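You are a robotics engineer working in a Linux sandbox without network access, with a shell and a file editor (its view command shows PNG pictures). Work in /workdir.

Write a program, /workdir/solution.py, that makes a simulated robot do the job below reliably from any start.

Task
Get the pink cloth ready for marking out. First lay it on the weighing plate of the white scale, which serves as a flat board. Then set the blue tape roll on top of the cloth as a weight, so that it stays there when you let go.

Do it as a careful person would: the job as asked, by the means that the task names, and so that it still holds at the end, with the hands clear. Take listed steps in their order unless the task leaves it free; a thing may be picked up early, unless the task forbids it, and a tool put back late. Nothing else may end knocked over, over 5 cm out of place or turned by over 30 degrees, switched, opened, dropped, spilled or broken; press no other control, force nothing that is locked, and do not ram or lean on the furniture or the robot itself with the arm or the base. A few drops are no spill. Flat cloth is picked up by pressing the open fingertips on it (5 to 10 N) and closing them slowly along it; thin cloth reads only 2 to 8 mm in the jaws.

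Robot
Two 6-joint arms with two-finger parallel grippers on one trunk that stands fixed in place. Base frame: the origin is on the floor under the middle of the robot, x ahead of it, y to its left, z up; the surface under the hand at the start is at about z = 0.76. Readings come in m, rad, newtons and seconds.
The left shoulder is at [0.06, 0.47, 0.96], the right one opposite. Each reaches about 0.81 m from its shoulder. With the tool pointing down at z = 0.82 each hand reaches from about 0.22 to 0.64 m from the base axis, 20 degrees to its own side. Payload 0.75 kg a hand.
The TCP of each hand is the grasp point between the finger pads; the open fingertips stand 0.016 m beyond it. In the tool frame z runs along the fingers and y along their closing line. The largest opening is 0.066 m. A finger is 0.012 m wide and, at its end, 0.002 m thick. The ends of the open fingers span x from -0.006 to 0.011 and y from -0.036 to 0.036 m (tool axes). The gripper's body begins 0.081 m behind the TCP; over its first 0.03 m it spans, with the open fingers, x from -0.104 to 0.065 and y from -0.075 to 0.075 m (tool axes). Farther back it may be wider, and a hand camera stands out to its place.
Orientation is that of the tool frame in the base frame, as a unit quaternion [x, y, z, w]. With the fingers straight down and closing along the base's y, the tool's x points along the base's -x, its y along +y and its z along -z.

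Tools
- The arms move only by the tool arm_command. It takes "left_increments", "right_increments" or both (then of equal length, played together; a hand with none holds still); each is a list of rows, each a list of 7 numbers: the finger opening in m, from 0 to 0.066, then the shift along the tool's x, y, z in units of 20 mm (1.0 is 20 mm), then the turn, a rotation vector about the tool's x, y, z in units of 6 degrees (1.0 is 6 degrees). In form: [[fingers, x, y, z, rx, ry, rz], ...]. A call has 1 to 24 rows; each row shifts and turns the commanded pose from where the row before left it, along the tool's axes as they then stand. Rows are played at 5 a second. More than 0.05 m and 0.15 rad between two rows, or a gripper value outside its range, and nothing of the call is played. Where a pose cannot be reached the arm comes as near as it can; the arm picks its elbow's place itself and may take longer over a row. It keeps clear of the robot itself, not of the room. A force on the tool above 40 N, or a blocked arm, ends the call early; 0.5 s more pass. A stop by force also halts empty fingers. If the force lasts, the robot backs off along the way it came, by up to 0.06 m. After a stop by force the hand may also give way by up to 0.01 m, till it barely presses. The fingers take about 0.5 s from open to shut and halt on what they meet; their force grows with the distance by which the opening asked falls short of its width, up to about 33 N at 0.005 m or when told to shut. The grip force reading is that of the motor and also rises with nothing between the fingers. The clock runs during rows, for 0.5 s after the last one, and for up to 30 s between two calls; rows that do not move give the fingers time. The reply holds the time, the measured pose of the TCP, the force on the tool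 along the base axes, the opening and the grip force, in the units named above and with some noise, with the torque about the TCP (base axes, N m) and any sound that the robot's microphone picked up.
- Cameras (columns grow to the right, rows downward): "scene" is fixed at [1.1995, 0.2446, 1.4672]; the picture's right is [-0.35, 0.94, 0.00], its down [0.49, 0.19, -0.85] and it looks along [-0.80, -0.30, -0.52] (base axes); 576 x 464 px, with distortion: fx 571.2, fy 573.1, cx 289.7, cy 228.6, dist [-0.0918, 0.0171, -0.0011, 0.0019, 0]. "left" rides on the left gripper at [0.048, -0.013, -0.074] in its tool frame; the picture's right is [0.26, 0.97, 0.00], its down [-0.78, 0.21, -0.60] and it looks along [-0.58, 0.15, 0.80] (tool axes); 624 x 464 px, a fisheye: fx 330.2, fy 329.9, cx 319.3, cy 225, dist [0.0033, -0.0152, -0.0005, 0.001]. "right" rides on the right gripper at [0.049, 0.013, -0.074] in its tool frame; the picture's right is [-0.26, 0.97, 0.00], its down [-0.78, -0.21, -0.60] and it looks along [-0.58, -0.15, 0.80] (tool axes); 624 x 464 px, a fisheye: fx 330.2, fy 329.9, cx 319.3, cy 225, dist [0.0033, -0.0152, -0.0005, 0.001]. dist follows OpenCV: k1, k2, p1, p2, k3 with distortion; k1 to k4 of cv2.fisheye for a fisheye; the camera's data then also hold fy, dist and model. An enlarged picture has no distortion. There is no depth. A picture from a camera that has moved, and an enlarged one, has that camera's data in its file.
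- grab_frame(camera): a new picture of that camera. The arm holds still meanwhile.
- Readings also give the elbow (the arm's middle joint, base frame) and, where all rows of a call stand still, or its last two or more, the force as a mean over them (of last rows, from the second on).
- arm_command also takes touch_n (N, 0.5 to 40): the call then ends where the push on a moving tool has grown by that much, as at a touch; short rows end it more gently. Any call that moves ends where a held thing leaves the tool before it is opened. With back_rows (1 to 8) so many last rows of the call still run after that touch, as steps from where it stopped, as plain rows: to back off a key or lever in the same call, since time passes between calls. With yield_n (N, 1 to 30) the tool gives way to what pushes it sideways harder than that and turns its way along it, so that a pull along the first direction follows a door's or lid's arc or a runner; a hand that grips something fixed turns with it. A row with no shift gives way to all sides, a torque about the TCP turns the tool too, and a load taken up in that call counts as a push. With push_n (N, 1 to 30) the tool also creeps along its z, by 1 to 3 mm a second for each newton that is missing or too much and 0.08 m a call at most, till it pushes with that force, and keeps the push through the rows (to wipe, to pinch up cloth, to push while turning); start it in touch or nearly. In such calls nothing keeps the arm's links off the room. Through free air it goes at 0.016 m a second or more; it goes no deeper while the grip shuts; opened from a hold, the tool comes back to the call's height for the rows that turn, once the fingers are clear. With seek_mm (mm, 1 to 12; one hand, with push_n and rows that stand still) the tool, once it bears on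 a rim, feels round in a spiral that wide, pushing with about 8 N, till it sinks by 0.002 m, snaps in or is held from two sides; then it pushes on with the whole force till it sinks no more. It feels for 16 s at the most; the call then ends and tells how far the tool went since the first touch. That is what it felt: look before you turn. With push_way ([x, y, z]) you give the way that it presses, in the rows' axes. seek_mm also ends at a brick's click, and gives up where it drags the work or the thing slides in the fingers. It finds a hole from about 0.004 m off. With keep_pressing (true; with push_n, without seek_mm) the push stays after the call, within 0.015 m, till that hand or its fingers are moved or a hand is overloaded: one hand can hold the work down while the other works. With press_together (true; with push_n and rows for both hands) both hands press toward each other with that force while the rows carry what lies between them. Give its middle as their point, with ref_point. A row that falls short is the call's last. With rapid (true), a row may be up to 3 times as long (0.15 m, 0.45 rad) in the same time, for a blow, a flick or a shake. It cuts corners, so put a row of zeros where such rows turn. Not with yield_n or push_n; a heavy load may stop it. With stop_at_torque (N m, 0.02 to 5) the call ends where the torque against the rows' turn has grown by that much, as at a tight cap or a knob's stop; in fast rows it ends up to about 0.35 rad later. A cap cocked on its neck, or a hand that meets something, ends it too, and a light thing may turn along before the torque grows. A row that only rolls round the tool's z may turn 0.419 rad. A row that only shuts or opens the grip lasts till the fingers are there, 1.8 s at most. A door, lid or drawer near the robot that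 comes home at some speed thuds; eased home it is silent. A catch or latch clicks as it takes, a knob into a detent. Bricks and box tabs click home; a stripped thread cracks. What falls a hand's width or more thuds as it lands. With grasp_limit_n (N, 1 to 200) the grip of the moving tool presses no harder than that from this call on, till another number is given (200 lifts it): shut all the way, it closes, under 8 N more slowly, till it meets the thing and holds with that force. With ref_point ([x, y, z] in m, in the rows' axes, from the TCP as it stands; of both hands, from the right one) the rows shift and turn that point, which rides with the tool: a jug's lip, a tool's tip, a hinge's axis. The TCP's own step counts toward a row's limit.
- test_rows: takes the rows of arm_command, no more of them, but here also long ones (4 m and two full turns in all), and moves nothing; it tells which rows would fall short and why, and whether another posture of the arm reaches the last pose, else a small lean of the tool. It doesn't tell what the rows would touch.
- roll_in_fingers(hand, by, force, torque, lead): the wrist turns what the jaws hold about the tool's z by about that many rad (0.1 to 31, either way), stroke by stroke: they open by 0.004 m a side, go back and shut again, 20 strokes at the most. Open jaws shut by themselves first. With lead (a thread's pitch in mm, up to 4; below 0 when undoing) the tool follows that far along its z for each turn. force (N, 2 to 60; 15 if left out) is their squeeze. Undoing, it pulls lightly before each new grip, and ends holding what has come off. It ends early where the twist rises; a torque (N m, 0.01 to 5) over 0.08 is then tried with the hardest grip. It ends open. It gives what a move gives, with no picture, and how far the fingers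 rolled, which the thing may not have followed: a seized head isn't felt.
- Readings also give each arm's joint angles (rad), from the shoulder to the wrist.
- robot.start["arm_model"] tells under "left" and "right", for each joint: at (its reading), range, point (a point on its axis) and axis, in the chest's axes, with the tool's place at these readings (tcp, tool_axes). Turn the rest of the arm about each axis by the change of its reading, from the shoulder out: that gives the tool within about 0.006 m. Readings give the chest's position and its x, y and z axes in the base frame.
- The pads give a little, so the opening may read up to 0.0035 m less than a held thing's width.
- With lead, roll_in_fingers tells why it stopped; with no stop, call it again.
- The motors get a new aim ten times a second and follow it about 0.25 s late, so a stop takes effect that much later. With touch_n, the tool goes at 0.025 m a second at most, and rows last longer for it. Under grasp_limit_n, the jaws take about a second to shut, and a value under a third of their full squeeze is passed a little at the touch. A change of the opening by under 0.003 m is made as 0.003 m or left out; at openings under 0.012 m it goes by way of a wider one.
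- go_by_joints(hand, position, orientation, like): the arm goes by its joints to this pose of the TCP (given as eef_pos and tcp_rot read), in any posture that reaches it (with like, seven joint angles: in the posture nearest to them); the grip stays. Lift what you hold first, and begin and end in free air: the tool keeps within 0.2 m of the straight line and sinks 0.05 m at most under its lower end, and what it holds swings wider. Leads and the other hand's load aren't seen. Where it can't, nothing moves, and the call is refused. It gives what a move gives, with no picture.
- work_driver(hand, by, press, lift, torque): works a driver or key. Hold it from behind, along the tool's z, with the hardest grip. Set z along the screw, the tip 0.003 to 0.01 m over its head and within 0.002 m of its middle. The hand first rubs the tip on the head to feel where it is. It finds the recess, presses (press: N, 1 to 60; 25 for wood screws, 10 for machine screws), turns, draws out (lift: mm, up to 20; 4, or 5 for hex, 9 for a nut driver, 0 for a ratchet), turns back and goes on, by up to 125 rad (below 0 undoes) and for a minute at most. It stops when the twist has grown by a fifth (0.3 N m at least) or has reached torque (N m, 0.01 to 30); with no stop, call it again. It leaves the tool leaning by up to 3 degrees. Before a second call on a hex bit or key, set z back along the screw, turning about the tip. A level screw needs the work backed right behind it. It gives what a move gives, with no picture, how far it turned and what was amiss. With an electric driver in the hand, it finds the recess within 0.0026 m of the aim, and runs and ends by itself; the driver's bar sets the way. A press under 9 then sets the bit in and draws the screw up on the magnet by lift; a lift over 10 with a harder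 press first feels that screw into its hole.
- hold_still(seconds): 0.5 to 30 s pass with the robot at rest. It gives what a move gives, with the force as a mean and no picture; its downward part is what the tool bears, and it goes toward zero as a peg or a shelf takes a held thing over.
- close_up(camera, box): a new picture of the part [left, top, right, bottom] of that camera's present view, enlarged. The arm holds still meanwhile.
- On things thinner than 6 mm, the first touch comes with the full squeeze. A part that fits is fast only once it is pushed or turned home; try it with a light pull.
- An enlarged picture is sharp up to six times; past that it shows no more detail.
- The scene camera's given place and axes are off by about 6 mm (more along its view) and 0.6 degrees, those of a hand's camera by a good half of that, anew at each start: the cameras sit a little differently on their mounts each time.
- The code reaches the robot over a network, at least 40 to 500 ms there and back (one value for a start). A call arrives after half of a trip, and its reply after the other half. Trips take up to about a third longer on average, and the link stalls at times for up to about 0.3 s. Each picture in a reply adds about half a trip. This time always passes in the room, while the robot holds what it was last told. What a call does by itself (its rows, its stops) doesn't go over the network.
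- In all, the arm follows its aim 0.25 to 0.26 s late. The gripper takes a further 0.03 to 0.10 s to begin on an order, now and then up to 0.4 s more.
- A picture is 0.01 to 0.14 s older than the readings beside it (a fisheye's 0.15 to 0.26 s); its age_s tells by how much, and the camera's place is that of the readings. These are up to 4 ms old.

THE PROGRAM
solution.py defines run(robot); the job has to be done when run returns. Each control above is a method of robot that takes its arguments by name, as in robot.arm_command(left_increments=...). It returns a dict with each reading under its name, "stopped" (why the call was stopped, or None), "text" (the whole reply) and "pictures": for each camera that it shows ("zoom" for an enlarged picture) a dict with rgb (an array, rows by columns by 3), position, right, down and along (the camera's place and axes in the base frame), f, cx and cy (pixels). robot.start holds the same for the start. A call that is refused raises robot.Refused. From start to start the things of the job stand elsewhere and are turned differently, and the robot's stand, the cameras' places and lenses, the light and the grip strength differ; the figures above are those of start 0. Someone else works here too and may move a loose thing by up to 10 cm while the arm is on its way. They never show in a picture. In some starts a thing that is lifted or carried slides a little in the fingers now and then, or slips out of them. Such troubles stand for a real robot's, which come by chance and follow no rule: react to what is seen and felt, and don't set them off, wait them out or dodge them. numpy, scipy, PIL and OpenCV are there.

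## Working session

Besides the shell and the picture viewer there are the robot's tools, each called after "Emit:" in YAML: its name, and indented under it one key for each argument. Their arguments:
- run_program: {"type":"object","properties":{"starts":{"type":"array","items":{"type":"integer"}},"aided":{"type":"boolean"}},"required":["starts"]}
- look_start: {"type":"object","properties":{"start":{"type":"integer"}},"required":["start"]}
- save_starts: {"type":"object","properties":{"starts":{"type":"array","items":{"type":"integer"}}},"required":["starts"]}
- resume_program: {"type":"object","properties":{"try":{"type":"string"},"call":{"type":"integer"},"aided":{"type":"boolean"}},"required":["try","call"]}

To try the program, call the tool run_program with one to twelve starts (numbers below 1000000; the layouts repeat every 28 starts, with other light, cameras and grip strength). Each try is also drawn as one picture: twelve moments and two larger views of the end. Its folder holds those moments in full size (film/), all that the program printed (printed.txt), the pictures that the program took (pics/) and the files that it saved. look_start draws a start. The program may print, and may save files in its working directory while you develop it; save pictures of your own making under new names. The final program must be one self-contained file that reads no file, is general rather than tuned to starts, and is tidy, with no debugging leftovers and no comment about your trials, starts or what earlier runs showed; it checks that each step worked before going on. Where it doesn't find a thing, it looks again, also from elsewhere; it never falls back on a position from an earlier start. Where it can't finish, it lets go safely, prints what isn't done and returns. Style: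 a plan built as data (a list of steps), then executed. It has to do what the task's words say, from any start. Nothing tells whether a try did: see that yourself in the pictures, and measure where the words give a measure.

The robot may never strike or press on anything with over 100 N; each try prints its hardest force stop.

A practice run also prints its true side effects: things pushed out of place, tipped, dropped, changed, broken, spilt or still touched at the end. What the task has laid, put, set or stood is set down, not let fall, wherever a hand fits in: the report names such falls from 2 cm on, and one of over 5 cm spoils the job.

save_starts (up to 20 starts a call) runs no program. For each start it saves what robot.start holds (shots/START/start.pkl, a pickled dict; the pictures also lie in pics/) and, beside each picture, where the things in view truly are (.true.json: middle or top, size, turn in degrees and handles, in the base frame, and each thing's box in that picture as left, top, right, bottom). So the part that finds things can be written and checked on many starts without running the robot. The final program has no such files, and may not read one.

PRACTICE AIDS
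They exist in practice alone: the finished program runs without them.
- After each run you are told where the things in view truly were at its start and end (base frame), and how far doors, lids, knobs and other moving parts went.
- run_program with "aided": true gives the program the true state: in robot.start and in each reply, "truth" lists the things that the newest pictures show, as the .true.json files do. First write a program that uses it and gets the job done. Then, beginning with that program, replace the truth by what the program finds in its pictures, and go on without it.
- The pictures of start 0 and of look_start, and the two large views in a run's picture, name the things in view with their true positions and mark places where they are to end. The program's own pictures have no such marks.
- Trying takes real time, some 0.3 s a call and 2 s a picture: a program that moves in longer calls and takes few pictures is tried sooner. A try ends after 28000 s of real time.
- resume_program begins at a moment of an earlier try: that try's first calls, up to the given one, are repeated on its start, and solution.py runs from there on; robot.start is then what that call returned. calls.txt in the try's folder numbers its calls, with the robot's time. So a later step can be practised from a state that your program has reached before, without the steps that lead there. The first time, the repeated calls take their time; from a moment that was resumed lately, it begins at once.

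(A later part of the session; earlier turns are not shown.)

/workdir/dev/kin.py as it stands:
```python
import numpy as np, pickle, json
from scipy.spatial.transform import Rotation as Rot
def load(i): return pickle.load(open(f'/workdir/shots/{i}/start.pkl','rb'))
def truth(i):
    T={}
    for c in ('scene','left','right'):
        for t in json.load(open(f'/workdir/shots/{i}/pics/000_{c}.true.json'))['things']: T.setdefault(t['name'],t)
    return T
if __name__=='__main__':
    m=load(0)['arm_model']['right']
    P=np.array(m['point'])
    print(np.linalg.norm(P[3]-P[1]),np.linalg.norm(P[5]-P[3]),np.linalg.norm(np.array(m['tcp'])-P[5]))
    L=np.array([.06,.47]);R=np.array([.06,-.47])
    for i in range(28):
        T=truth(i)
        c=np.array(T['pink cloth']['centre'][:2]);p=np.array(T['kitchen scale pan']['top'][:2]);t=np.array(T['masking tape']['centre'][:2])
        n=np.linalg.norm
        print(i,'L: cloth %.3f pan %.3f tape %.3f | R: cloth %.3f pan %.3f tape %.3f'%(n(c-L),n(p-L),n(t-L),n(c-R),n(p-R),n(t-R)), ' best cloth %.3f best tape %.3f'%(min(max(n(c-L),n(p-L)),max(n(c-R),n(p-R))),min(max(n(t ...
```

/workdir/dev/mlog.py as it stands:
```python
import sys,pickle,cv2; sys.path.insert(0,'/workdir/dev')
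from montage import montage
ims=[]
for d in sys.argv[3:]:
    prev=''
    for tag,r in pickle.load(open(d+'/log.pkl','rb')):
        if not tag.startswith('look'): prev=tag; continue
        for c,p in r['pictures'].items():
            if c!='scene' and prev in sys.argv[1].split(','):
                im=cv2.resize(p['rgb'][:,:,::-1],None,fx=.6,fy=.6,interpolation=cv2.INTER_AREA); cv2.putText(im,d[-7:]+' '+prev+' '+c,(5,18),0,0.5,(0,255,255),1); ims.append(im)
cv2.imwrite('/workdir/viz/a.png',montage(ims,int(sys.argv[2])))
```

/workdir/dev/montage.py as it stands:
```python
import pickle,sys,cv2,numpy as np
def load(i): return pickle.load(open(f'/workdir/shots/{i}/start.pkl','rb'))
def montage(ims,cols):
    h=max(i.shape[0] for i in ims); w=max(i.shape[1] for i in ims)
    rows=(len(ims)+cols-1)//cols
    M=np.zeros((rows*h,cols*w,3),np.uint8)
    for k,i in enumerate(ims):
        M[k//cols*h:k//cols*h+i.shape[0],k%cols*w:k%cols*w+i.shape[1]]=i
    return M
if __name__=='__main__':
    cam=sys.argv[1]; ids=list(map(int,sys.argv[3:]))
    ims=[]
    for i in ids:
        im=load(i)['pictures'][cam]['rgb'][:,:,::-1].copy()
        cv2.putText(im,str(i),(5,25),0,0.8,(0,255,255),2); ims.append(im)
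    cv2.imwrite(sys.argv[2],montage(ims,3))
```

View /workdir/runs/007_start2/film.png

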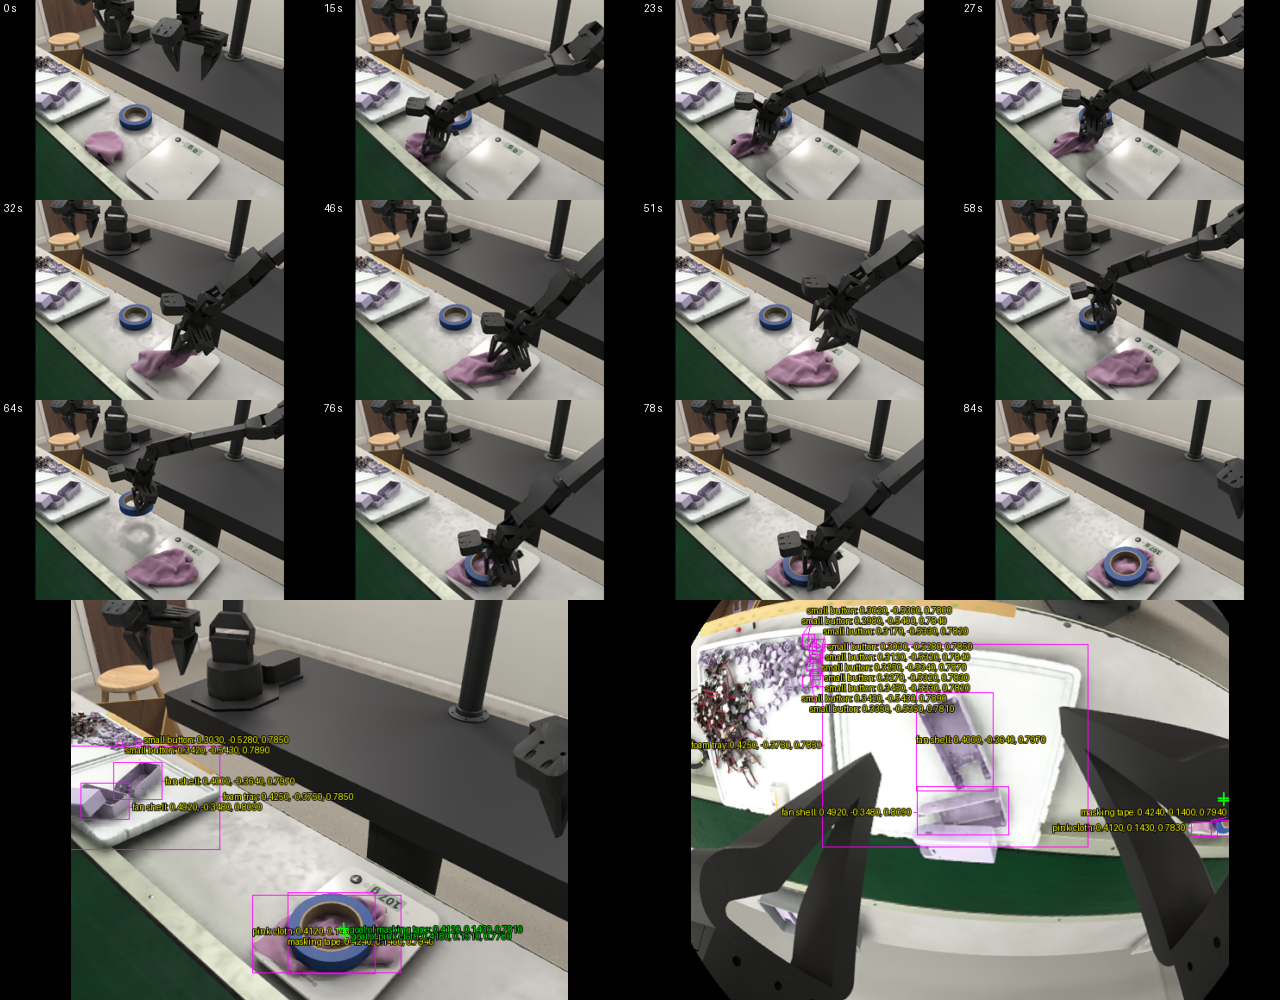

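```bash
cd /workdir && ls runs/007_start2 runs/007_start2/* | head -30; cat runs/007_start2/trace.txt | cut -c1-190 | head -120
```

```text
runs/007_start2/calls.txt
runs/007_start2/film.png
runs/007_start2/log.pkl
runs/007_start2/printed.txt
runs/007_start2/solution.py
runs/007_start2/trace.txt

runs/007_start2:
calls.txt
film
film.png
log.pkl
pics
printed.txt
solution.py
trace.txt

runs/007_start2/film:
00_0s.png
01_15s.png
02_23s.png
03_27s.png
04_32s.png
05_46s.png
06_51s.png
07_58s.png
08_64s.png
09_76s.png
10_78s.png
11_84s.png
park       t=2.2 left p=[0.3    0.3574 0.9969] err=[ 0.  -2.6 -3.1] F=[10.7, -5.2, 4.9] w=0.0659 ff=0.1 stop=None
park       t=4.2 right p=[ 0.302  -0.3588  0.9986] err=[ 2.   1.2 -1.4] F=[11.0, 5.2, 4.0] w=0.0659 ff=0.0 stop=None
      cloth [ 0.063 -0.202  0.   ] 0.81 0.31 tape [-0.099 -0.235 -0.006] 0 [0.76, 0.785]
3.6924243329558677 left 34.0 (0, 0, 0.016) [ 0.8673 -0.8912  0.5495  0.1542] [ 0.     -0.7279  0.3587  0.0849]
above      t=8.3 left p=[ 0.4639 -0.0267  0.9013] err=[-0.9  4.3  3.2] F=[-13.3, 17.2, -1.0] w=0.0659 ff=0.0 stop=None
      cloth [ 0.063 -0.202  0.   ] 0.81 0.31 tape [-0.099 -0.235 -0.006] 0 [0.76, 0.785]
down       t=11.1 left p=[ 0.4752 -0.0407  0.7902] err=[-0.2  3.3  1.9] F=[-13.2, 16.9, 4.8] w=0.0659 ff=0.0 stop=None
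touch      t=11.8 left p=[ 0.4754 -0.0412  0.7857] err=[0.  2.8 2.4] F=[-13.5, 17.6, 5.3] w=0.0659 ff=0.1 stop=None
touch      t=12.6 left p=[ 0.4757 -0.0417  0.7831] err=[0.3 2.3 4.8] F=[-14.2, 17.6, 5.9] w=0.0659 ff=0.1 stop=None
touch      t=13.4 left p=[ 0.4771 -0.0432  0.7822] err=[1.7 0.8 8.9] F=[-12.9, 17.4, 8.2] w=0.0659 ff=0.1 stop=None
shut       t=15.1 left p=[ 0.4774 -0.0452  0.7819] err=[ 2.  -1.2  8.6] F=[-13.8, 17.0, 6.3] w=0.0502 ff=0.1 stop=None
shut       t=16.4 left p=[ 0.4766 -0.0458  0.7819] err=[ 1.2 -1.8  8.6] F=[-2.8, 2.6, 6.1] w=0.0353 ff=0.1 stop=None
shut       t=17.9 left p=[ 0.4766 -0.0459  0.7817] err=[ 1.2 -1.9  8.4] F=[-12.8, 16.3, 7.0] w=0.0199 ff=0.1 stop=None
shut       t=19.9 left p=[ 0.4771 -0.0452  0.7812] err=[ 1.7 -1.2  7.9] F=[-2.3, 3.4, 5.8] w=0.0036 ff=32.8 stop=None
up         t=21.2 left p=[ 0.4727 -0.0396  0.7864] err=[ -2.7   4.4 -21.9] F=[9.8, -11.4, -7.9] w=0.0036 ff=32.9 stop=None
draw       t=23.4 left p=[ 0.447  -0.0368  0.788 ] err=[  1.6   7.2 -20.3] F=[17.1, -20.7, -7.2] w=0.0036 ff=32.9 stop=None
      cloth [ 0.039 -0.198 -0.005] 0.805 0.26 tape [-0.099 -0.235 -0.006] 0 [0.76, 0.785]
draw       t=24.6 left p=[ 0.4398 -0.0349  0.7898] err=[  4.4   9.1 -18.5] F=[18.3, -20.3, -6.7] w=0.0036 ff=33.0 stop=None
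      cloth [ 0.034 -0.196 -0.004] 0.807 0.27 tape [-0.099 -0.235 -0.006] 0 [0.76, 0.785]
draw       t=25.9 left p=[ 0.4342 -0.0327  0.7907] err=[  8.8  11.3 -17.6] F=[20.3, -18.9, -7.9] w=0.0036 ff=32.9 stop=None
      cloth [ 0.029 -0.195 -0.004] 0.807 0.28 tape [-0.099 -0.235 -0.006] 0 [0.76, 0.785]
draw       t=27.1 left p=[ 0.4294 -0.0301  0.7918] err=[ 14.   13.9 -16.5] F=[23.0, -17.9, -7.8] w=0.0036 ff=32.8 stop=None
      cloth [ 0.025 -0.193 -0.004] 0.808 0.29 tape [-0.099 -0.235 -0.006] 0 [0.76, 0.785]
lift       t=29.2 left p=[ 0.4128 -0.0374  0.8515] err=[ -2.6   6.6 -21.8] F=[-2.4, 1.8, -8.8] w=0.0034 ff=32.9 stop=None
      cloth [ 0.002 -0.197  0.042] 0.869 0.22 tape [-0.099 -0.235 -0.006] 0 [0.76, 0.785]
over       t=32.2 left p=[0.41   0.1562 0.8542] err=[-1.3 -0.8 -7.1] F=[10.2, -11.1, -5.7] w=0.0034 ff=33.3 stop=None
      cloth [-0.002 -0.008  0.045] 0.871 0.26 tape [-0.099 -0.235 -0.006] 0 [0.76, 0.785]
lower      t=34.7 left p=[0.412  0.1546 0.8038] err=[ 0.7 -2.4  7.5] F=[-0.3, 0.1, 5.9] w=0.0034 ff=32.9 stop=None
      cloth [ 0.003 -0.009  0.011] 0.819 0.34 tape [-0.099 -0.235 -0.006] 0 [0.76, 0.785]
open       t=40.5 left p=[0.412  0.1553 0.8027] err=[ 0.7 -1.7  6.4] F=[-1.7, 1.1, 4.1] w=0.0204 ff=0.0 stop=None
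open       t=46.0 left p=[0.4121 0.1552 0.8024] err=[ 0.8 -1.8  6.1] F=[0.6, -1.3, 4.7] w=0.0355 ff=0.1 stop=None
open       t=46.8 left p=[0.4121 0.1553 0.8022] err=[ 0.8 -1.7  5.9] F=[-4.7, 4.1, 3.2] w=0.0504 ff=0.1 stop=None
open       t=47.8 left p=[0.4119 0.1554 0.8021] err=[ 0.6 -1.6  5.8] F=[-5.1, 4.2, 3.2] w=0.0659 ff=0.1 stop=None
      cloth [ 0.004 -0.008  0.011] 0.816 0.46 tape [-0.099 -0.235 -0.006] 0 [0.76, 0.785]
up         t=50.5 left p=[0.4068 0.1585 0.8989] err=[ -4.5   1.5 -12.4] F=[-1.0, 0.0, -9.3] w=0.0659 ff=0.1 stop=None
      cloth [ 0.001 -0.006  0.011] 0.817 0.45 tape [-0.099 -0.235 -0.006] 0 [0.76, 0.785]
0.9777188974361413 left 18.0 (0, -0.047, 0.016) [ 0.1857 -0.6448  0.5307  0.0314] [ 0.     -0.7357  0.4209  0.1353]
above      t=53.8 left p=[ 0.3409 -0.0378  0.9128] err=[1.1 3.1 2.7] F=[-9.1, 19.8, -3.5] w=0.0659 ff=0.0 stop=None
      cloth [ 0.001 -0.006  0.011] 0.817 0.45 tape [-0.099 -0.235 -0.006] 0 [0.76, 0.785]
pre        t=56.2 left p=[ 0.346  -0.0485  0.8345] err=[-1.2 -2.1  7.9] F=[0.5, -2.4, 5.8] w=0.055 ff=0.1 stop=None
      cloth [ 0.001 -0.006  0.011] 0.817 0.45 tape [-0.099 -0.235 -0.006] 0 [0.76, 0.785]
down       t=58.3 left p=[ 0.3476 -0.0467  0.7822] err=[-0.9 -2.3  8.5] F=[2.3, -6.3, 4.4] w=0.055 ff=0.1 stop=None
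      cloth [ 0.001 -0.006  0.011] 0.817 0.45 tape [-0.099 -0.235 -0.006] 0 [0.76, 0.785]
shut       t=59.3 left p=[ 0.3475 -0.0458  0.7792] err=[-1.  -1.4  5.5] F=[-4.6, 8.9, 3.3] w=0.0399 ff=0.1 stop=None
shut       t=60.2 left p=[ 0.3479 -0.0457  0.7791] err=[-0.6 -1.3  5.4] F=[0.1, -0.7, 4.0] w=0.0279 ff=0.1 stop=None
shut       t=61.4 left p=[ 0.3481 -0.0455  0.7791] err=[-0.4 -1.1  5.4] F=[-0.7, -1.0, 6.0] w=0.0158 ff=33.1 stop=None
      cloth [ 0.001 -0.006  0.011] 0.817 0.45 tape [-0.099 -0.235 -0.006] 0 [0.76, 0.785]
lift       t=64.2 left p=[ 0.3459 -0.0393  0.8415] err=[ -1.3   7.1 -25.1] F=[-1.0, 2.4, -9.9] w=0.0158 ff=33.1 stop=None
      cloth [ 0.001 -0.006  0.011] 0.817 0.45 tape [-0.101 -0.229  0.056] 2 [0.82, 0.849]
over       t=68.3 left p=[0.4476 0.1808 0.8496] err=[ -2.9   1.  -12. ] F=[14.0, -11.8, -4.8] w=0.0158 ff=33.0 stop=None
      cloth [ 0.001 -0.006  0.011] 0.817 0.45 tape [-0.002 -0.006  0.065] 1 [0.829, 0.858]
lower      t=70.1 left p=[0.4505 0.1796 0.8285] err=[-0.  -0.2  6.9] F=[2.2, -1.1, 4.6] w=0.0158 ff=33.1 stop=None
      cloth [ 0.001 -0.006  0.01 ] 0.807 0.46 tape [ 0.002 -0.007  0.043] 1 [0.807, 0.835]
touch      t=71.0 left p=[0.451  0.1794 0.823 ] err=[ 0.5 -0.4  6.4] F=[3.2, -2.6, 4.2] w=0.0158 ff=33.5 stop=None
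touch      t=71.8 left p=[0.4512 0.1791 0.8185] err=[ 0.7 -0.7  6.9] F=[2.7, -3.1, 6.0] w=0.0158 ff=33.0 stop=None
touch      t=72.6 left p=[0.4512 0.1792 0.8137] err=[ 0.7 -0.6  7.1] F=[3.1, -2.9, 5.6] w=0.0158 ff=32.3 stop=None
touch      t=73.3 left p=[0.4514 0.1791 0.8087] err=[ 0.9 -0.7  7.1] F=[2.1, -1.4, 6.1] w=0.0158 ff=33.2 stop=None
touch      t=74.1 left p=[0.4518 0.1786 0.8045] err=[ 1.3 -1.2  7.9] F=[3.1, -2.0, 5.2] w=0.0158 ff=33.2 stop=None
touch      t=74.9 left p=[0.4522 0.1781 0.8007] err=[ 1.7 -1.7  9.1] F=[-0.5, 0.8, 8.6] w=0.0158 ff=33.2 stop=None
touch      t=75.6 left p=[0.4534 0.1772 0.7985] err=[ 2.9 -2.6 11.9] F=[-2.6, 3.3, 11.0] w=0.0158 ff=32.9 stop=None
touch      t=76.4 left p=[0.4564 0.1767 0.7982] err=[ 5.9 -3.1 16.6] F=[-5.5, 4.8, 14.4] w=0.0158 ff=33.1 stop=None
      cloth [-0.001 -0.007  0.004] 0.795 0.48 tape [ 0.008 -0.011  0.015] 1 [0.779, 0.807]
open       t=77.7 left p=[0.457  0.177  0.7969] err=[ 6.5 -2.8 15.3] F=[-9.2, 7.9, 12.6] w=0.0395 ff=0.0 stop=None
      cloth [-0.003 -0.009  0.005] 0.797 0.47 tape [ 0.008 -0.012  0.016] 2 [0.779, 0.809]
up         t=80.9 left p=[0.4471 0.1826 0.8873] err=[ -3.4   2.8 -14.3] F=[-1.6, 1.8, -9.0] w=0.0397 ff=0.1 stop=None
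      cloth [-0.006 -0.008  0.005] 0.797 0.47 tape [ 0.006 -0.011  0.016] 2 [0.779, 0.809]
park       t=83.5 left p=[0.3023 0.3565 0.9978] err=[ 2.3 -3.5 -2.2] F=[11.3, -7.1, 2.5] w=0.0397 ff=0.1 stop=None
      cloth [-0.006 -0.008  0.005] 0.797 0.47 tape [ 0.006 -0.011  0.016] 2 [0.779, 0.809]
```

```bash
cd /workdir && python3 dev/mlog.py above,lift,over,up,pre 4 runs/007_start0 runs/007_start2
```

```text
(no output)
```

View /workdir/viz/a.png

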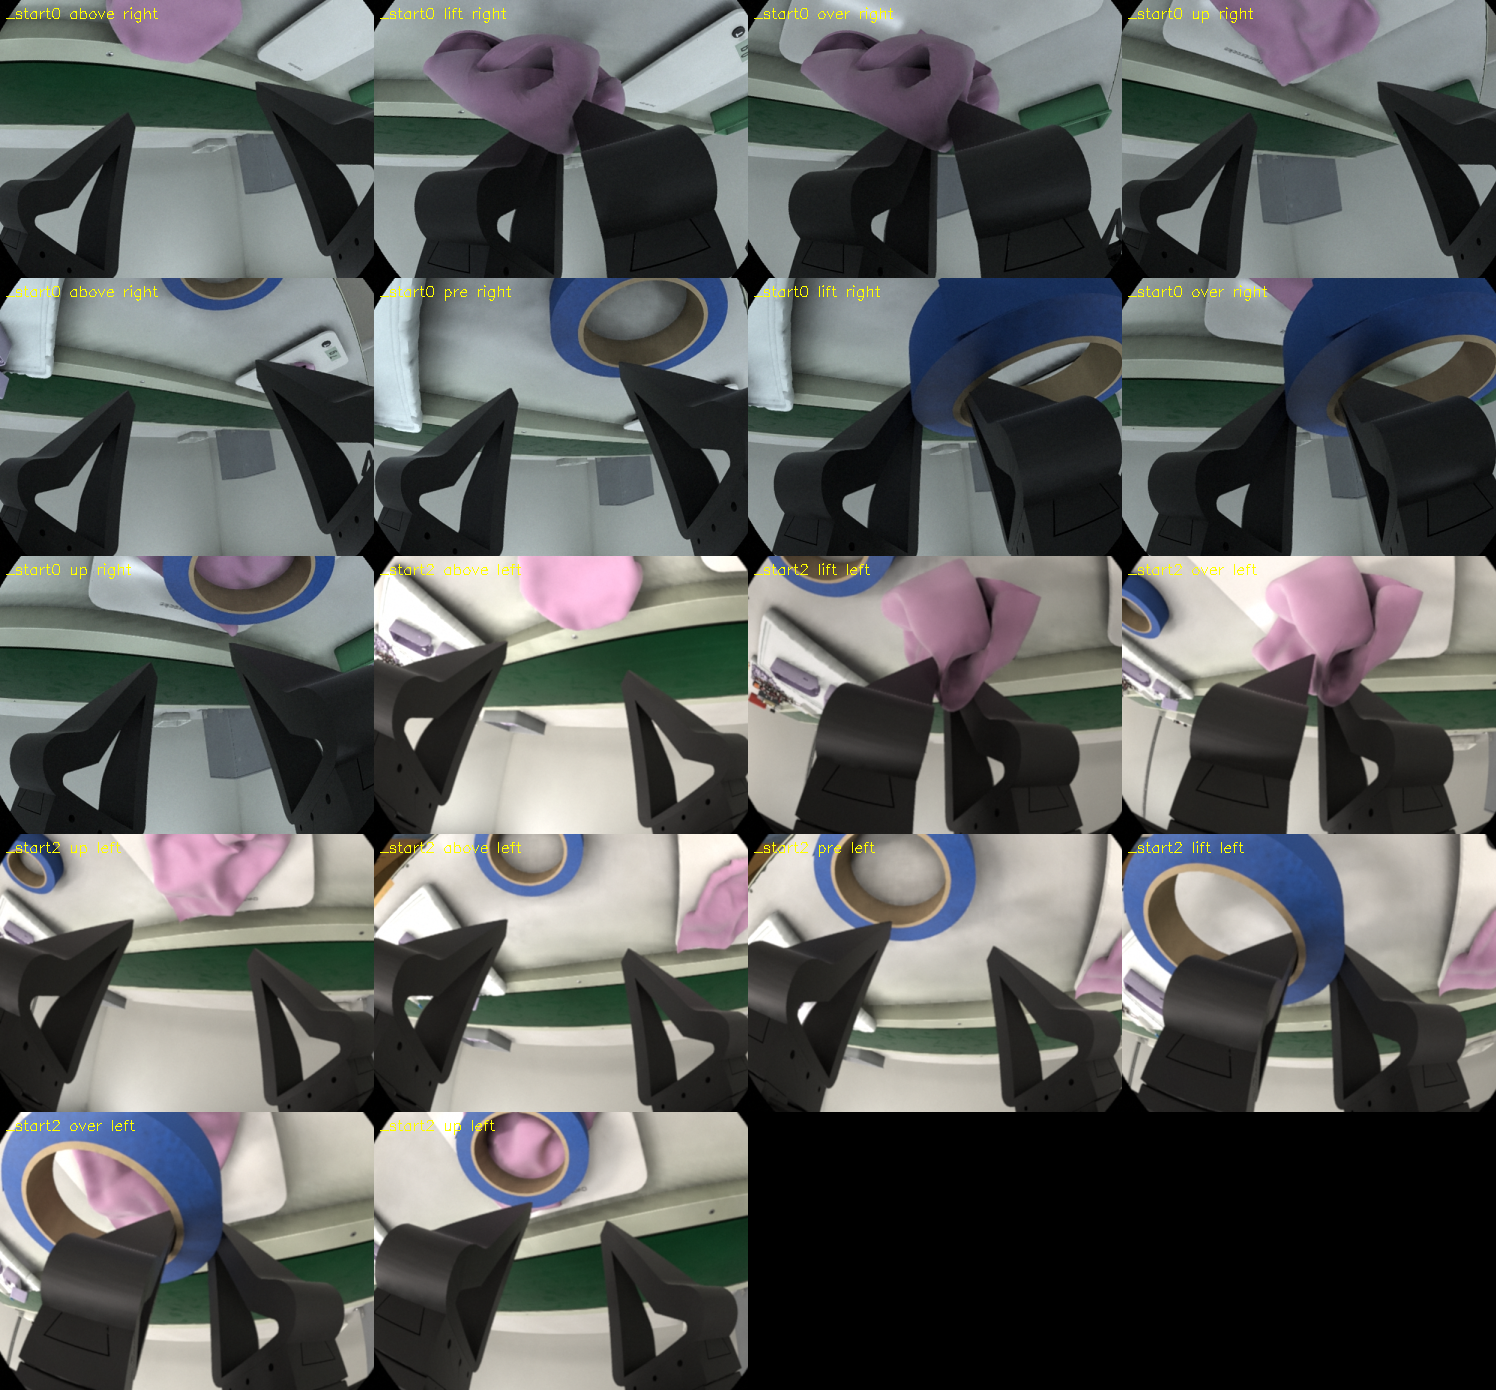

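```bash
cd /workdir && python3 -c "
import sys; sys.path.insert(0,'dev')
from kin import *
import numpy as np
np.set_printoptions(precision=4,suppress=True,linewidth=200)
s=load(0)
print(s.keys())
for h in ('left','right'):
  m=s['arm_model'][h]
  for k,v in m.items(): print(k,np.array(v).tolist())
for i in range(0,28,3):
  s=load(i); print(i,s['chest position'],s['left_eef_pos'],s['right_eef_pos'],s['left_tcp_rot'],s['right_tcp_rot'],s['pictures']['scene']['position'],s['arm_model']['left']['point'][1])
"; cat dev/t2.py dev/e6.py; cat runs/008_start12/trace.txt | cut -c1-200 | head -70
```

```text
dict_keys(['stopped', 'text', 'clock', 'left_eef_pos', 'left_tcp_rot', 'left_wrist_force', 'left_torque', 'left_grip_width', 'left_finger_force', 'left_joint angles', 'left_elbow', 'right_eef_pos', 'right_tcp_rot', 'right_wrist_force', 'right_torque', 'right_grip_width', 'right_finger_force', 'right_joint angles', 'right_elbow', 'chest position', 'chest axes', 'pictures', 'arm_model'])
at [1.07809, 0.49393, 0.0, 0.77632, 0.0, 1.88548, 1.07704]
range [[-3.05433, 3.05433], [-1.81514, 1.22173], [0.0, 0.0], [0.03491, 3.10669], [-3.05433, 3.05433], [-1.8326, 2.19911], [-3.05433, 3.05433]]
point [[0.06, 0.47, -0.048], [0.06, 0.47, 0.0], [0.06, 0.47, 0.0], [0.1521, 0.2985, 0.2359], [0.2425, 0.1302, 0.2951], [0.2877, 0.046, 0.3247], [0.287, 0.0474, 0.22]]
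axis [[0.0, 0.0, -1.0], [0.881, 0.4731, 0.0], [0.0, 0.0, 0.0], [0.881, 0.4731, 0.0], [-0.4519, 0.8416, -0.2959], [0.881, 0.4731, 0.0], [0.0067, -0.0126, 0.9999]]
slides [False, False, False, False, False, False, False]
tcp [0.2864, 0.0485, 0.125]
tool_axes [[-1.0, 0.0001, 0.0059], [0.0002, 0.9999, 0.0126], [-0.0059, 0.0126, -0.9999]]
at [0.3913, 0.1679, 0.0, 1.4378, 0.00052, 1.54723, 0.38956]
range [[-3.05433, 3.05433], [-1.81514, 1.22173], [0.0, 0.0], [0.03491, 3.10669], [-3.05433, 3.05433], [-1.8326, 2.19911], [-3.05433, 3.05433]]
point [[0.06, -0.47, -0.0481], [0.06, -0.47, 0.0], [0.06, -0.47, 0.0], [0.1606, -0.4285, 0.2858], [0.3454, -0.3523, 0.2789], [0.4378, -0.3141, 0.2754], [0.4367, -0.3145, 0.1707]]
axis [[0.0, 0.0, 1.0], [-0.3814, 0.9244, 0.0], [0.0, 0.0, 0.0], [-0.3814, 0.9244, 0.0], [0.9238, 0.3812, -0.0348], [-0.3814, 0.9244, 0.0006], [-0.0105, -0.0037, -0.9999]]
slides [False, False, False, False, False, False, False]
tcp [0.4357, -0.3149, 0.0757]
tool_axes [[-1.0, -0.0009, 0.0097], [-0.001, 1.0, -0.0037], [-0.0097, -0.0037, -0.9999]]
0 [-0.0, 0.0001, 0.9599] [0.2864, 0.0484, 1.0851] [0.4356, -0.3149, 1.0359] [0.0, 1.0, 0.006, -0.003] [-0.001, 1.0, -0.002, -0.005] [1.1995 0.2446 1.4672] [0.06, 0.47, 0.0]
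3 [-0.0001, -0.0001, 0.9601] [0.3007, 0.1875, 1.088] [0.3265, -0.1366, 1.0499] [0.001, 1.0, 0.003, -0.004] [-0.001, 1.0, -0.005, -0.004] [ 0.8555 -0.0096  1.31  ] [0.06, 0.47, 0.0]
6 [0.0, -0.0, 0.9601] [0.2781, 0.0826, 1.0626] [0.3708, -0.1936, 1.0119] [0.001, 1.0, 0.006, -0.004] [-0.001, 1.0, -0.004, -0.003] [ 0.692  -0.0343  1.4842] [0.06, 0.47, 0.0]
9 [-0.0001, 0.0, 0.9601] [0.3367, 0.1124, 1.0462] [0.3261, -0.1383, 0.9987] [0.0, 1.0, 0.006, -0.003] [-0.001, 1.0, -0.003, -0.003] [ 0.579  -0.56    1.2971] [0.06, 0.47, 0.0]
12 [0.0001, -0.0, 0.9599] [0.288, 0.0296, 1.0495] [0.3259, -0.263, 1.071] [0.001, 1.0, 0.006, -0.003] [0.001, 1.0, -0.003, -0.003] [ 1.1852 -0.1299  1.5188] [0.06, 0.47, 0.0]
15 [-0.0001, -0.0001, 0.9602] [0.3519, 0.2273, 1.0746] [0.3873, -0.1573, 0.9596] [0.001, 1.0, 0.004, -0.004] [-0.001, 1.0, -0.004, -0.004] [0.6904 0.1268 1.5158] [0.06, 0.47, 0.0]
18 [0.0, 0.0001, 0.9599] [0.3474, 0.0711, 1.0078] [0.3729, -0.1895, 1.0177] [0.001, 1.0, 0.005, -0.003] [-0.002, 1.0, -0.004, -0.004] [0.7095 0.1689 1.4868] [0.06, 0.47, 0.0]
21 [0.0, -0.0001, 0.96] [0.2643, 0.1208, 1.0777] [0.2774, -0.0836, 1.08] [0.0, 1.0, 0.003, -0.003] [-0.001, 1.0, -0.005, -0.003] [ 0.8444 -0.0913  1.3733] [0.06, 0.47, 0.0]
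24 [-0.0001, 0.0, 0.9601] [0.3522, 0.035, 1.0002] [0.3857, -0.2816, 0.9984] [0.001, 1.0, 0.006, -0.004] [-0.001, 1.0, -0.003, -0.004] [0.7315 0.0888 1.4488] [0.06, 0.47, 0.0]
27 [0.0, 0.0001, 0.96] [0.2752, 0.0906, 1.0807] [0.4467, -0.3307, 0.9923] [0.001, 1.0, 0.004, -0.003] [-0.001, 1.0, -0.001, -0.005] [0.9019 0.0236 1.3367] [0.06, 0.47, 0.0]
import sys; sys.path.insert(0,'/workdir/dev')
from cam import *; from montage import montage; from kin import truth,load
def ray(p,u):
    K=np.array([[p['f'],0,p['cx']],[0,p['fy'],p['cy']],[0,0,1]])
    x=cv2.undistortPoints(np.array([[u]],float),K,p['dist'])[0,0]; d=axes(p)@[x[0],x[1],1]; return np.array(p['position']),d/np.linalg.norm(d)
def tri(obs):
    A=np.zeros((3,3));b=np.zeros(3)
    for i,u in obs:
        o,d=ray(load(i)['pictures']['scene'],u); P=np.eye(3)-np.outer(d,d); A+=P;b+=P@o
    return np.linalg.solve(A,b)
print('deck right front top',tri([(0,(116,179)),(2,(1262-1152,106)),(8,(1200-1152,1110-928)),(12,(65,682-464)),(26,(1159-1152,1124-928)),(17,(1229-1152,1105-928))]))
print('deck right front bottom',tri([(0,(118,200)),(8,(1207-1152,1140-928)),(12,(68,705-464)),(26,(1162-1152,1143-928)),(17,(1231-1152,1125-928))]))
def top(p,z,res=0.002):
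    xs=np.arange(0.12,0.66,res); ys=np.arange(-0.45,0.45,res)
    X=np.stack(np.broadcast_arrays(xs[:,None],ys[None,:],z),-1)
    uv=project(p,X).astype(np.float32)
    return cv2.remap(p['rgb'][:,:,::-1].copy(),uv[...,0],uv[...,1],cv2.INTER_LINEAR)
ims=[]
for i in (0,4,5,11,16,19):
    for c in ('scene','left','right'): ims.append(top(load(i)['pictures'][c],0.778))
cv2.imwrite('/workdir/viz/a.png',montage(ims,3))
BODY=np.array([[x,y,z] for x in (-.104,.065) for y in (-.075,.075) for z in (-.081,-.111)])
def az(h,p): return np.arctan2(p[1]-SH[h][1],p[0]-SH[h][0])
def best_yaw(h,spot,lean,off):
    best=(9e9,None)
    for d in np.radians(np.arange(-100,101,4)):
        R=ori(az(h,spot)+d,lean); p=spot-R@off
        reach=np.linalg.norm(p-0.2*R[:,2]-SH[h]); B=p+BODY@R.T
        clear=np.maximum(B[:,0]-0.19,B[:,2]-0.84).min()
        cost=max(0,reach-0.52)**2*1000+max(0,reach-0.57)*1000+max(0,0.03-clear)*100+0.3*d*d
        if cost<best[0]: best=(cost,az(h,spot)+d,reach,clear)
    return best
def choose(a,b,offs):
    o=[]
    for h in SH:
        for lean in np.radians(np.arange(0,39,2)):
            for off in offs:
                A,B=best_yaw(h,a,lean,np.array(off)),best_yaw(h,b,lean,np.array(off))
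                o.append((A[0]+B[0]+8*lean**2+.3*(A[1]-B[1])**2,h,lean,off,A,B))
    r=min(o,key=lambda t:t[0]); print(r[0],r[1],np.degrees(r[2]),r[3],np.array(r[4]),np.array(r[5])); return r[1],r[2],np.array(r[3]),r[4][1],r[5][1]
PARK={'left':([0.30,0.36,1.0],-0.4),'right':([0.30,-0.36,1.0],0.4)}
def run(robot):
    b=Bot(robot); b.watch=[]
    Z=np.array([0,0,1.])
    def park(h): b.move(h,PARK[h][0],ori(PARK[h][1],0),tag='park')
    def touch(h,tag):
        p=b.cmd[h][0].copy(); lag=b.pose(h)[0][2]-p[2]
        for i in range(14):
            p=p-0.005*Z; b.move(h,p,n=1,tag=tag)
            if b.pose(h)[0][2]-p[2]>lag+0.006: break
    park('left'); park('right'); b.look('scene')
    c=np.array(b.truth['pink cloth']['centre']); pan=np.array(b.truth['kitchen scale pan']['top']); c[2]=0.76
    h,lean,off,y0,y1=choose(c,pan,[(0,0,0.016)])
    R=ori(y0,lean); g=c-R@off
    b.move(h,g+0.10*Z-0.03*R[:,2],R,tag='above')
    b.move(h,g+0.015*Z,R,step=0.012,tag='down'); touch(h,'touch')
    for w in (0.05,0.035,0.02): b.move(h,b.cmd[h][0],grip=w,n=1,tag='shut')
    b.move(h,b.cmd[h][0],grip=0.0,n=2,tag='shut')
    b.move(h,g+0.055*Z,R,step=0.01,tag='up')
    free=0
    for s in (0.02,0.035,0.045,0.055,0.065,0.075,0.085,0.095):
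        b.move(h,g+0.055*Z-[s,0,0],R,step=0.004,tag='draw%.0f'%(s*1000))
        for k in range(3 if s>0.03 else 0):
            rep=b.note(robot.hold_still(seconds=2),'hold'); b.look('scene'); t=b.truth['pink cloth']; far=max(t['corners'])
            print('      ',np.round((b.pose(h)[0]-b.cmd[h][0])*1000,1),rep[h+'_wrist_force'],np.array(far)-[c[0],c[1],0])
            if far[0]-c[0]<0.04: free+=1; break
        if free>1: break
park       t=3.1 left p=[0.3    0.3594 0.9993] err=[ 0.  -0.6 -0.7] F=[11.0, -5.5, 4.9] w=0.066 ff=0.0 stop=None
park       t=4.8 right p=[ 0.3018 -0.3565  0.9971] err=[ 1.8  3.5 -2.9] F=[10.9, 6.5, 3.4] w=0.066 ff=0.0 stop=None
0.40034723206807254 right 10.0 (0, 0, 0.016) [0.     0.5686 0.4623 0.1781] [0.114  0.9456 0.5307 0.0908]
above      t=7.8 right p=[ 0.4728 -0.2097  0.9062] err=[-1.5 -4.4  0.9] F=[-13.6, -9.7, -0.1] w=0.066 ff=0.1 stop=None
down       t=10.5 right p=[ 0.4813 -0.2012  0.7978] err=[2.6 1.3 7. ] F=[3.1, 0.5, 5.2] w=0.066 ff=0.1 stop=None
touch      t=11.3 right p=[ 0.4812 -0.2012  0.7927] err=[2.5 1.3 6.9] F=[2.6, 0.9, 5.6] w=0.066 ff=0.1 stop=None
touch      t=12.2 right p=[ 0.4815 -0.201   0.7868] err=[2.8 1.5 6. ] F=[2.8, 0.7, 4.2] w=0.066 ff=0.0 stop=None
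touch      t=13.0 right p=[ 0.4812 -0.2009  0.7821] err=[2.5 1.6 6.3] F=[3.0, 1.1, 5.6] w=0.066 ff=0.2 stop=None
touch      t=13.9 right p=[ 0.4818 -0.2004  0.7798] err=[3.1 2.1 9. ] F=[3.4, 1.2, 9.0] w=0.066 ff=0.1 stop=None
touch      t=15.0 right p=[ 0.4833 -0.1992  0.7795] err=[ 4.6  3.3 13.7] F=[0.7, 0.2, 12.7] w=0.0658 ff=0.1 stop=None
shut       t=16.7 right p=[ 0.483  -0.1987  0.7793] err=[ 4.3  3.8 13.5] F=[1.4, 0.9, 13.7] w=0.0497 ff=0.1 stop=None
shut       t=18.2 right p=[ 0.4831 -0.1987  0.7792] err=[ 4.4  3.8 13.4] F=[1.7, 0.9, 13.2] w=0.0352 ff=0.1 stop=None
shut       t=19.7 right p=[ 0.4829 -0.1983  0.7793] err=[ 4.2  4.2 13.5] F=[1.3, 0.7, 13.3] w=0.0198 ff=0.1 stop=None
shut       t=21.5 right p=[ 0.4826 -0.1978  0.7793] err=[ 3.9  4.7 13.5] F=[1.4, 2.1, 14.4] w=0.0038 ff=33.2 stop=None
up         t=23.6 right p=[ 0.4724 -0.2051  0.8112] err=[ -6.3  -2.6 -19.6] F=[-1.9, -0.7, -10.1] w=0.0036 ff=32.8 stop=None
draw20     t=25.4 right p=[ 0.4598 -0.2074  0.8153] err=[  1.1  -4.9 -15.5] F=[20.0, 10.0, -8.9] w=0.0036 ff=33.0 stop=None
draw35     t=26.9 right p=[ 0.4481 -0.21    0.8158] err=[  4.4  -7.5 -15. ] F=[24.6, 10.2, -11.0] w=0.0036 ff=33.6 stop=None
       [  4.1  -7.5 -14.7] [22.7, 9.5, -11.0] [ 0.053 -0.004  0.76 ]
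       [  3.8  -7.3 -14.2] [21.0, 7.3, -10.8] [ 0.052 -0.004  0.76 ]
       [  3.7  -7.2 -13.7] [18.3, 6.9, -11.2] [ 0.052 -0.004  0.76 ]
draw45     t=37.0 right p=[ 0.4413 -0.2109  0.8177] err=[  7.6  -8.4 -13.1] F=[28.5, 10.5, -11.9] w=0.0036 ff=32.9 stop=None
       [  7.1  -8.5 -12.8] [26.7, 9.6, -12.3] [0.054 0.003 0.76 ]
       [  7.2  -8.4 -12.1] [24.2, 8.5, -12.8] [0.054 0.003 0.76 ]
       [  7.1  -8.3 -11.7] [23.3, 7.8, -12.2] [0.054 0.003 0.76 ]
draw55     t=46.9 right p=[ 0.4218 -0.2051  0.8188] err=[ -1.9  -2.6 -12. ] F=[15.1, 9.7, -6.1] w=0.0035 ff=33.0 stop=None
       [ -2.6  -2.9 -11.7] [11.8, 8.1, -6.0] [ 0.016 -0.007  0.763]
draw65     t=51.1 right p=[ 0.4115 -0.205   0.8199] err=[ -2.2  -2.5 -10.9] F=[14.4, 9.3, -6.1] w=0.0035 ff=32.9 stop=None
       [ -2.7  -2.6 -10.4] [12.1, 8.2, -5.4] [ 0.005 -0.007  0.762]
```

```bash
cd /workdir && cat runs/008_start2/trace.txt | cut -c1-200 | tail -32; grep -n "stop=[^N]" runs/00*/printed.txt runs/00*/trace.txt | cut -c1-400 | head; python3 - <<'E'
import pickle
L=pickle.load(open('/workdir/runs/007_start12/log.pkl','rb'))
for tag,r in L:
    if r.get('stopped'): print(tag,r['stopped'],'\n',r['text'][:900])
print(L[1][1].keys(), L[1][1]['pictures'].keys())
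print(L[1][1]['text'])
E
cat runs/007_start12/calls.txt | head -20
```

```text
park       t=2.2 left p=[0.2999 0.3563 0.9973] err=[-0.1 -3.7 -2.7] F=[10.8, -5.4, 4.7] w=0.0659 ff=0.1 stop=None
park       t=4.2 right p=[ 0.3017 -0.3593  0.9984] err=[ 1.7  0.7 -1.6] F=[11.1, 6.0, 3.6] w=0.0659 ff=0.0 stop=None
3.6924243329558677 left 34.0 (0, 0, 0.016) [ 0.8673 -0.8912  0.5495  0.1542] [ 0.     -0.7279  0.3587  0.0849]
above      t=8.5 left p=[ 0.4643 -0.0257  0.9005] err=[-0.5  5.3  2.4] F=[-12.8, 16.3, 1.0] w=0.0659 ff=0.1 stop=None
down       t=11.0 left p=[ 0.4751 -0.0408  0.7903] err=[-0.3  3.2  2. ] F=[-13.7, 17.4, 5.1] w=0.0659 ff=0.1 stop=None
touch      t=11.8 left p=[ 0.4753 -0.041   0.7861] err=[-0.1  3.   2.8] F=[-14.3, 17.5, 5.5] w=0.0659 ff=0.1 stop=None
touch      t=12.6 left p=[ 0.476  -0.0419  0.7828] err=[0.6 2.1 4.5] F=[-14.1, 16.5, 7.0] w=0.0659 ff=0.0 stop=None
touch      t=13.3 left p=[ 0.477  -0.0435  0.7821] err=[1.6 0.5 8.8] F=[-13.1, 16.1, 8.5] w=0.0659 ff=0.0 stop=None
shut       t=15.0 left p=[ 0.4782 -0.0445  0.7822] err=[ 2.8 -0.5  8.9] F=[2.3, -2.0, 5.6] w=0.0502 ff=0.0 stop=None
shut       t=20.6 left p=[ 0.4774 -0.0452  0.7814] err=[ 2.  -1.2  8.1] F=[-2.2, 3.9, 6.1] w=0.0353 ff=0.1 stop=None
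shut       t=21.9 left p=[ 0.4773 -0.0453  0.7813] err=[ 1.9 -1.3  8. ] F=[-3.6, 3.5, 4.8] w=0.0197 ff=0.0 stop=None
shut       t=24.1 left p=[ 0.477  -0.0455  0.7811] err=[ 1.6 -1.5  7.8] F=[-2.6, 3.1, 5.8] w=0.0036 ff=32.6 stop=None
up         t=25.9 left p=[ 0.4719 -0.0393  0.8032] err=[ -3.5   4.7 -25.1] F=[3.9, -4.7, -8.3] w=0.0034 ff=33.0 stop=None
draw20     t=27.6 left p=[ 0.4561 -0.0387  0.8068] err=[  0.7   5.3 -21.5] F=[19.0, -22.1, -6.9] w=0.0034 ff=32.7 stop=None
draw35     t=29.1 left p=[ 0.4454 -0.0346  0.8063] err=[  5.    9.4 -22. ] F=[19.6, -19.9, -8.3] w=0.0036 ff=32.9 stop=None
       [  4.5   9.4 -21.6] [18.4, -17.3, -7.3] [0.054 0.003 0.76 ]
       [  4.3   9.3 -21.2] [15.7, -15.5, -6.9] [0.054 0.003 0.76 ]
       [  3.9   9.3 -20.4] [14.6, -13.4, -7.5] [0.054 0.003 0.76 ]
draw45     t=38.2 left p=[ 0.4392 -0.0312  0.8061] err=[  8.8  12.8 -22.2] F=[22.3, -19.7, -8.3] w=0.0036 ff=33.2 stop=None
       [  8.3  12.7 -21.8] [18.8, -16.8, -9.3] [0.054 0.003 0.76 ]
       [  8.   12.6 -21.2] [17.5, -15.2, -8.2] [0.054 0.003 0.76 ]
       [  7.8  12.3 -20.6] [16.0, -12.1, -8.5] [0.054 0.003 0.76 ]
draw55     t=47.4 left p=[ 0.4335 -0.0296  0.8068] err=[ 13.1  14.4 -21.5] F=[23.6, -18.7, -9.0] w=0.0036 ff=32.9 stop=None
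       [ 12.6  14.4 -21.1] [21.9, -16.9, -9.6] [0.052 0.003 0.76 ]
       [ 12.1  14.2 -20.7] [20.2, -15.9, -10.4] [0.052 0.003 0.76 ]
       [ 11.8  13.9 -20. ] [19.1, -12.8, -9.1] [0.052 0.003 0.76 ]
draw65     t=56.4 left p=[ 0.4276 -0.0275  0.8071] err=[ 17.2  16.5 -21.2] F=[26.2, -20.0, -10.0] w=0.0036 ff=32.4 stop=None
       [ -0.4   4.4 -17.4] [13.2, -18.7, -6.2] [ 0.018 -0.012  0.772]
draw75     t=60.2 left p=[ 0.4005 -0.0396  0.8111] err=[  0.1   4.4 -17.2] F=[12.8, -18.7, -6.8] w=0.0034 ff=33.0 stop=None
       [ -0.5   4.8 -17.3] [11.4, -16.6, -5.9] [ 0.009 -0.009  0.773]
runs/005_start0/printed.txt:23:up         t=25.4 right p=[ 0.4749 -0.1271  0.8371] err=[  0.8015 -20.051  -62.9   ] rerr=[-4.6415  4.1666 -1.1325] F=[9.3, 4.8, -3.2] w=0.0044 ff=32.8 stop=stopped in row 3 (right hand): the force on the tool passed its limit at 40 N (the readings are from after the stop); the commanded pose is now the measured one pics=[]
runs/007_start12/trace.txt:44:down       t=56.4 right p=[ 0.3593 -0.2289  0.8023] err=[12.1  8.9 27.9] F=[0.0, -0.5, 4.6] w=0.0549 ff=0.2 stop=stopped in row 7 (right hand): the force on the tool passed its limit at 40 N (the readings are from after the stop); the commanded pose is now the measured one
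down stopped in row 7 (right hand): the force on the tool passed its limit at 40 N (the readings are from after the stop); the commanded pose is now the measured one 
 clock: 56.4
left_eef_pos: [0.299, 0.3618, 1.0001]
left_tcp_rot: [0.199, 0.98, -0.007, -0.001]
left_wrist_force: [0.9, -0.3, 0.7]
left_torque: [0.03, 0.11, -0.02]
left_grip_width: 0.066
left_finger_force: 0.0
left_joint angles: [0.415, -0.297, 0.0, 2.084, 0.014, 1.354, 0.01]
left_elbow: [0.032, 0.4821, 1.2639]
right_eef_pos: [0.3593, -0.2289, 0.8023]
right_tcp_rot: [-0.39, 0.917, 0.03, 0.081]
right_wrist_force: [0.0, -0.5, 4.6]
right_torque: [0.18, 0.36, 0.04]
right_grip_width: 0.0549
right_finger_force: 0.2
right_joint angles: [0.67, 0.326, 0.0, 2.096, 0.028, 0.546, -0.157]
right_elbow: [0.18, -0.375, 1.2251]
right joints allow a turn about the tool's z of: [3.142, -2.793]
chest position: [-0.0, -0.0, 0.9599]
chest axes: [[1.0, 0.0, 0.0002], [0.0, 1.0, 0.0], [-0.0002, 0.0, 1.0]]
stops so far: 1, the hardest at 40 N
stopped in row 7 (right hand): the force on the tool passed its limit at 
dict_keys(['stopped', 'text', 'clock', 'left_eef_pos', 'left_tcp_rot', 'left_wrist_force', 'left_torque', 'left_grip_width', 'left_finger_force', 'left_joint angles', 'left_elbow', 'right_eef_pos', 'right_tcp_rot', 'right_wrist_force', 'right_torque', 'right_grip_width', 'right_finger_force', 'right_joint angles', 'right_elbow', "left joints allow a turn about the tool's z of", 'chest position', 'chest axes', 'truth', 'pictures']) dict_keys([])
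clock: 3.1
left_eef_pos: [0.3, 0.3597, 0.9992]
left_tcp_rot: [0.197, 0.98, -0.006, -0.004]
left_wrist_force: [11.0, -5.5, 4.9]
left_torque: [0.27, 0.34, 0.02]
left_grip_width: 0.066
left_finger_force: 0.0
left_joint angles: [0.422, -0.286, 0.0, 2.077, 0.012, 1.356, 0.023]
left_elbow: [0.035, 0.4812, 1.265]
right_eef_pos: [0.3259, -0.263, 1.0712]
right_tcp_rot: [0.0, 1.0, -0.003, -0.003]
right_wrist_force: [-2.7, -1.8, -3.3]
right_torque: [0.15, -0.22, 0.03]
right_grip_width: 0.066
right_finger_force: 0.0
right_joint angles: [0.661, -0.068, 0.0, 1.613, 0.0, 1.607, 0.661]
right_elbow: [0.0909, -0.4459, 1.263]
left joints allow a turn about the tool's z of: [2.967, -2.967]
chest position: [0.0001, -0.0, 0.9599]
chest axes: [[1.0, 0.0, 0.0], [0.0, 1.0, 0.0], [0.0, 0.0, 1.0]]
1 3.1 s arm_command
2 4.7 s arm_command
3 4.9 s grab_frame
4 8.0 s arm_command
5 8.1 s grab_frame
6 8.4 s grab_frame
7 11.1 s arm_command
8 12.0 s arm_command
9 12.9 s arm_command
10 13.7 s arm_command
11 14.6 s arm_command
12 15.4 s arm_command
13 17.2 s arm_command
14 18.3 s arm_command
15 19.9 s arm_command
16 21.8 s arm_command
17 23.4 s arm_command
18 25.7 s arm_command
19 25.9 s grab_frame
20 27.2 s arm_command
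```

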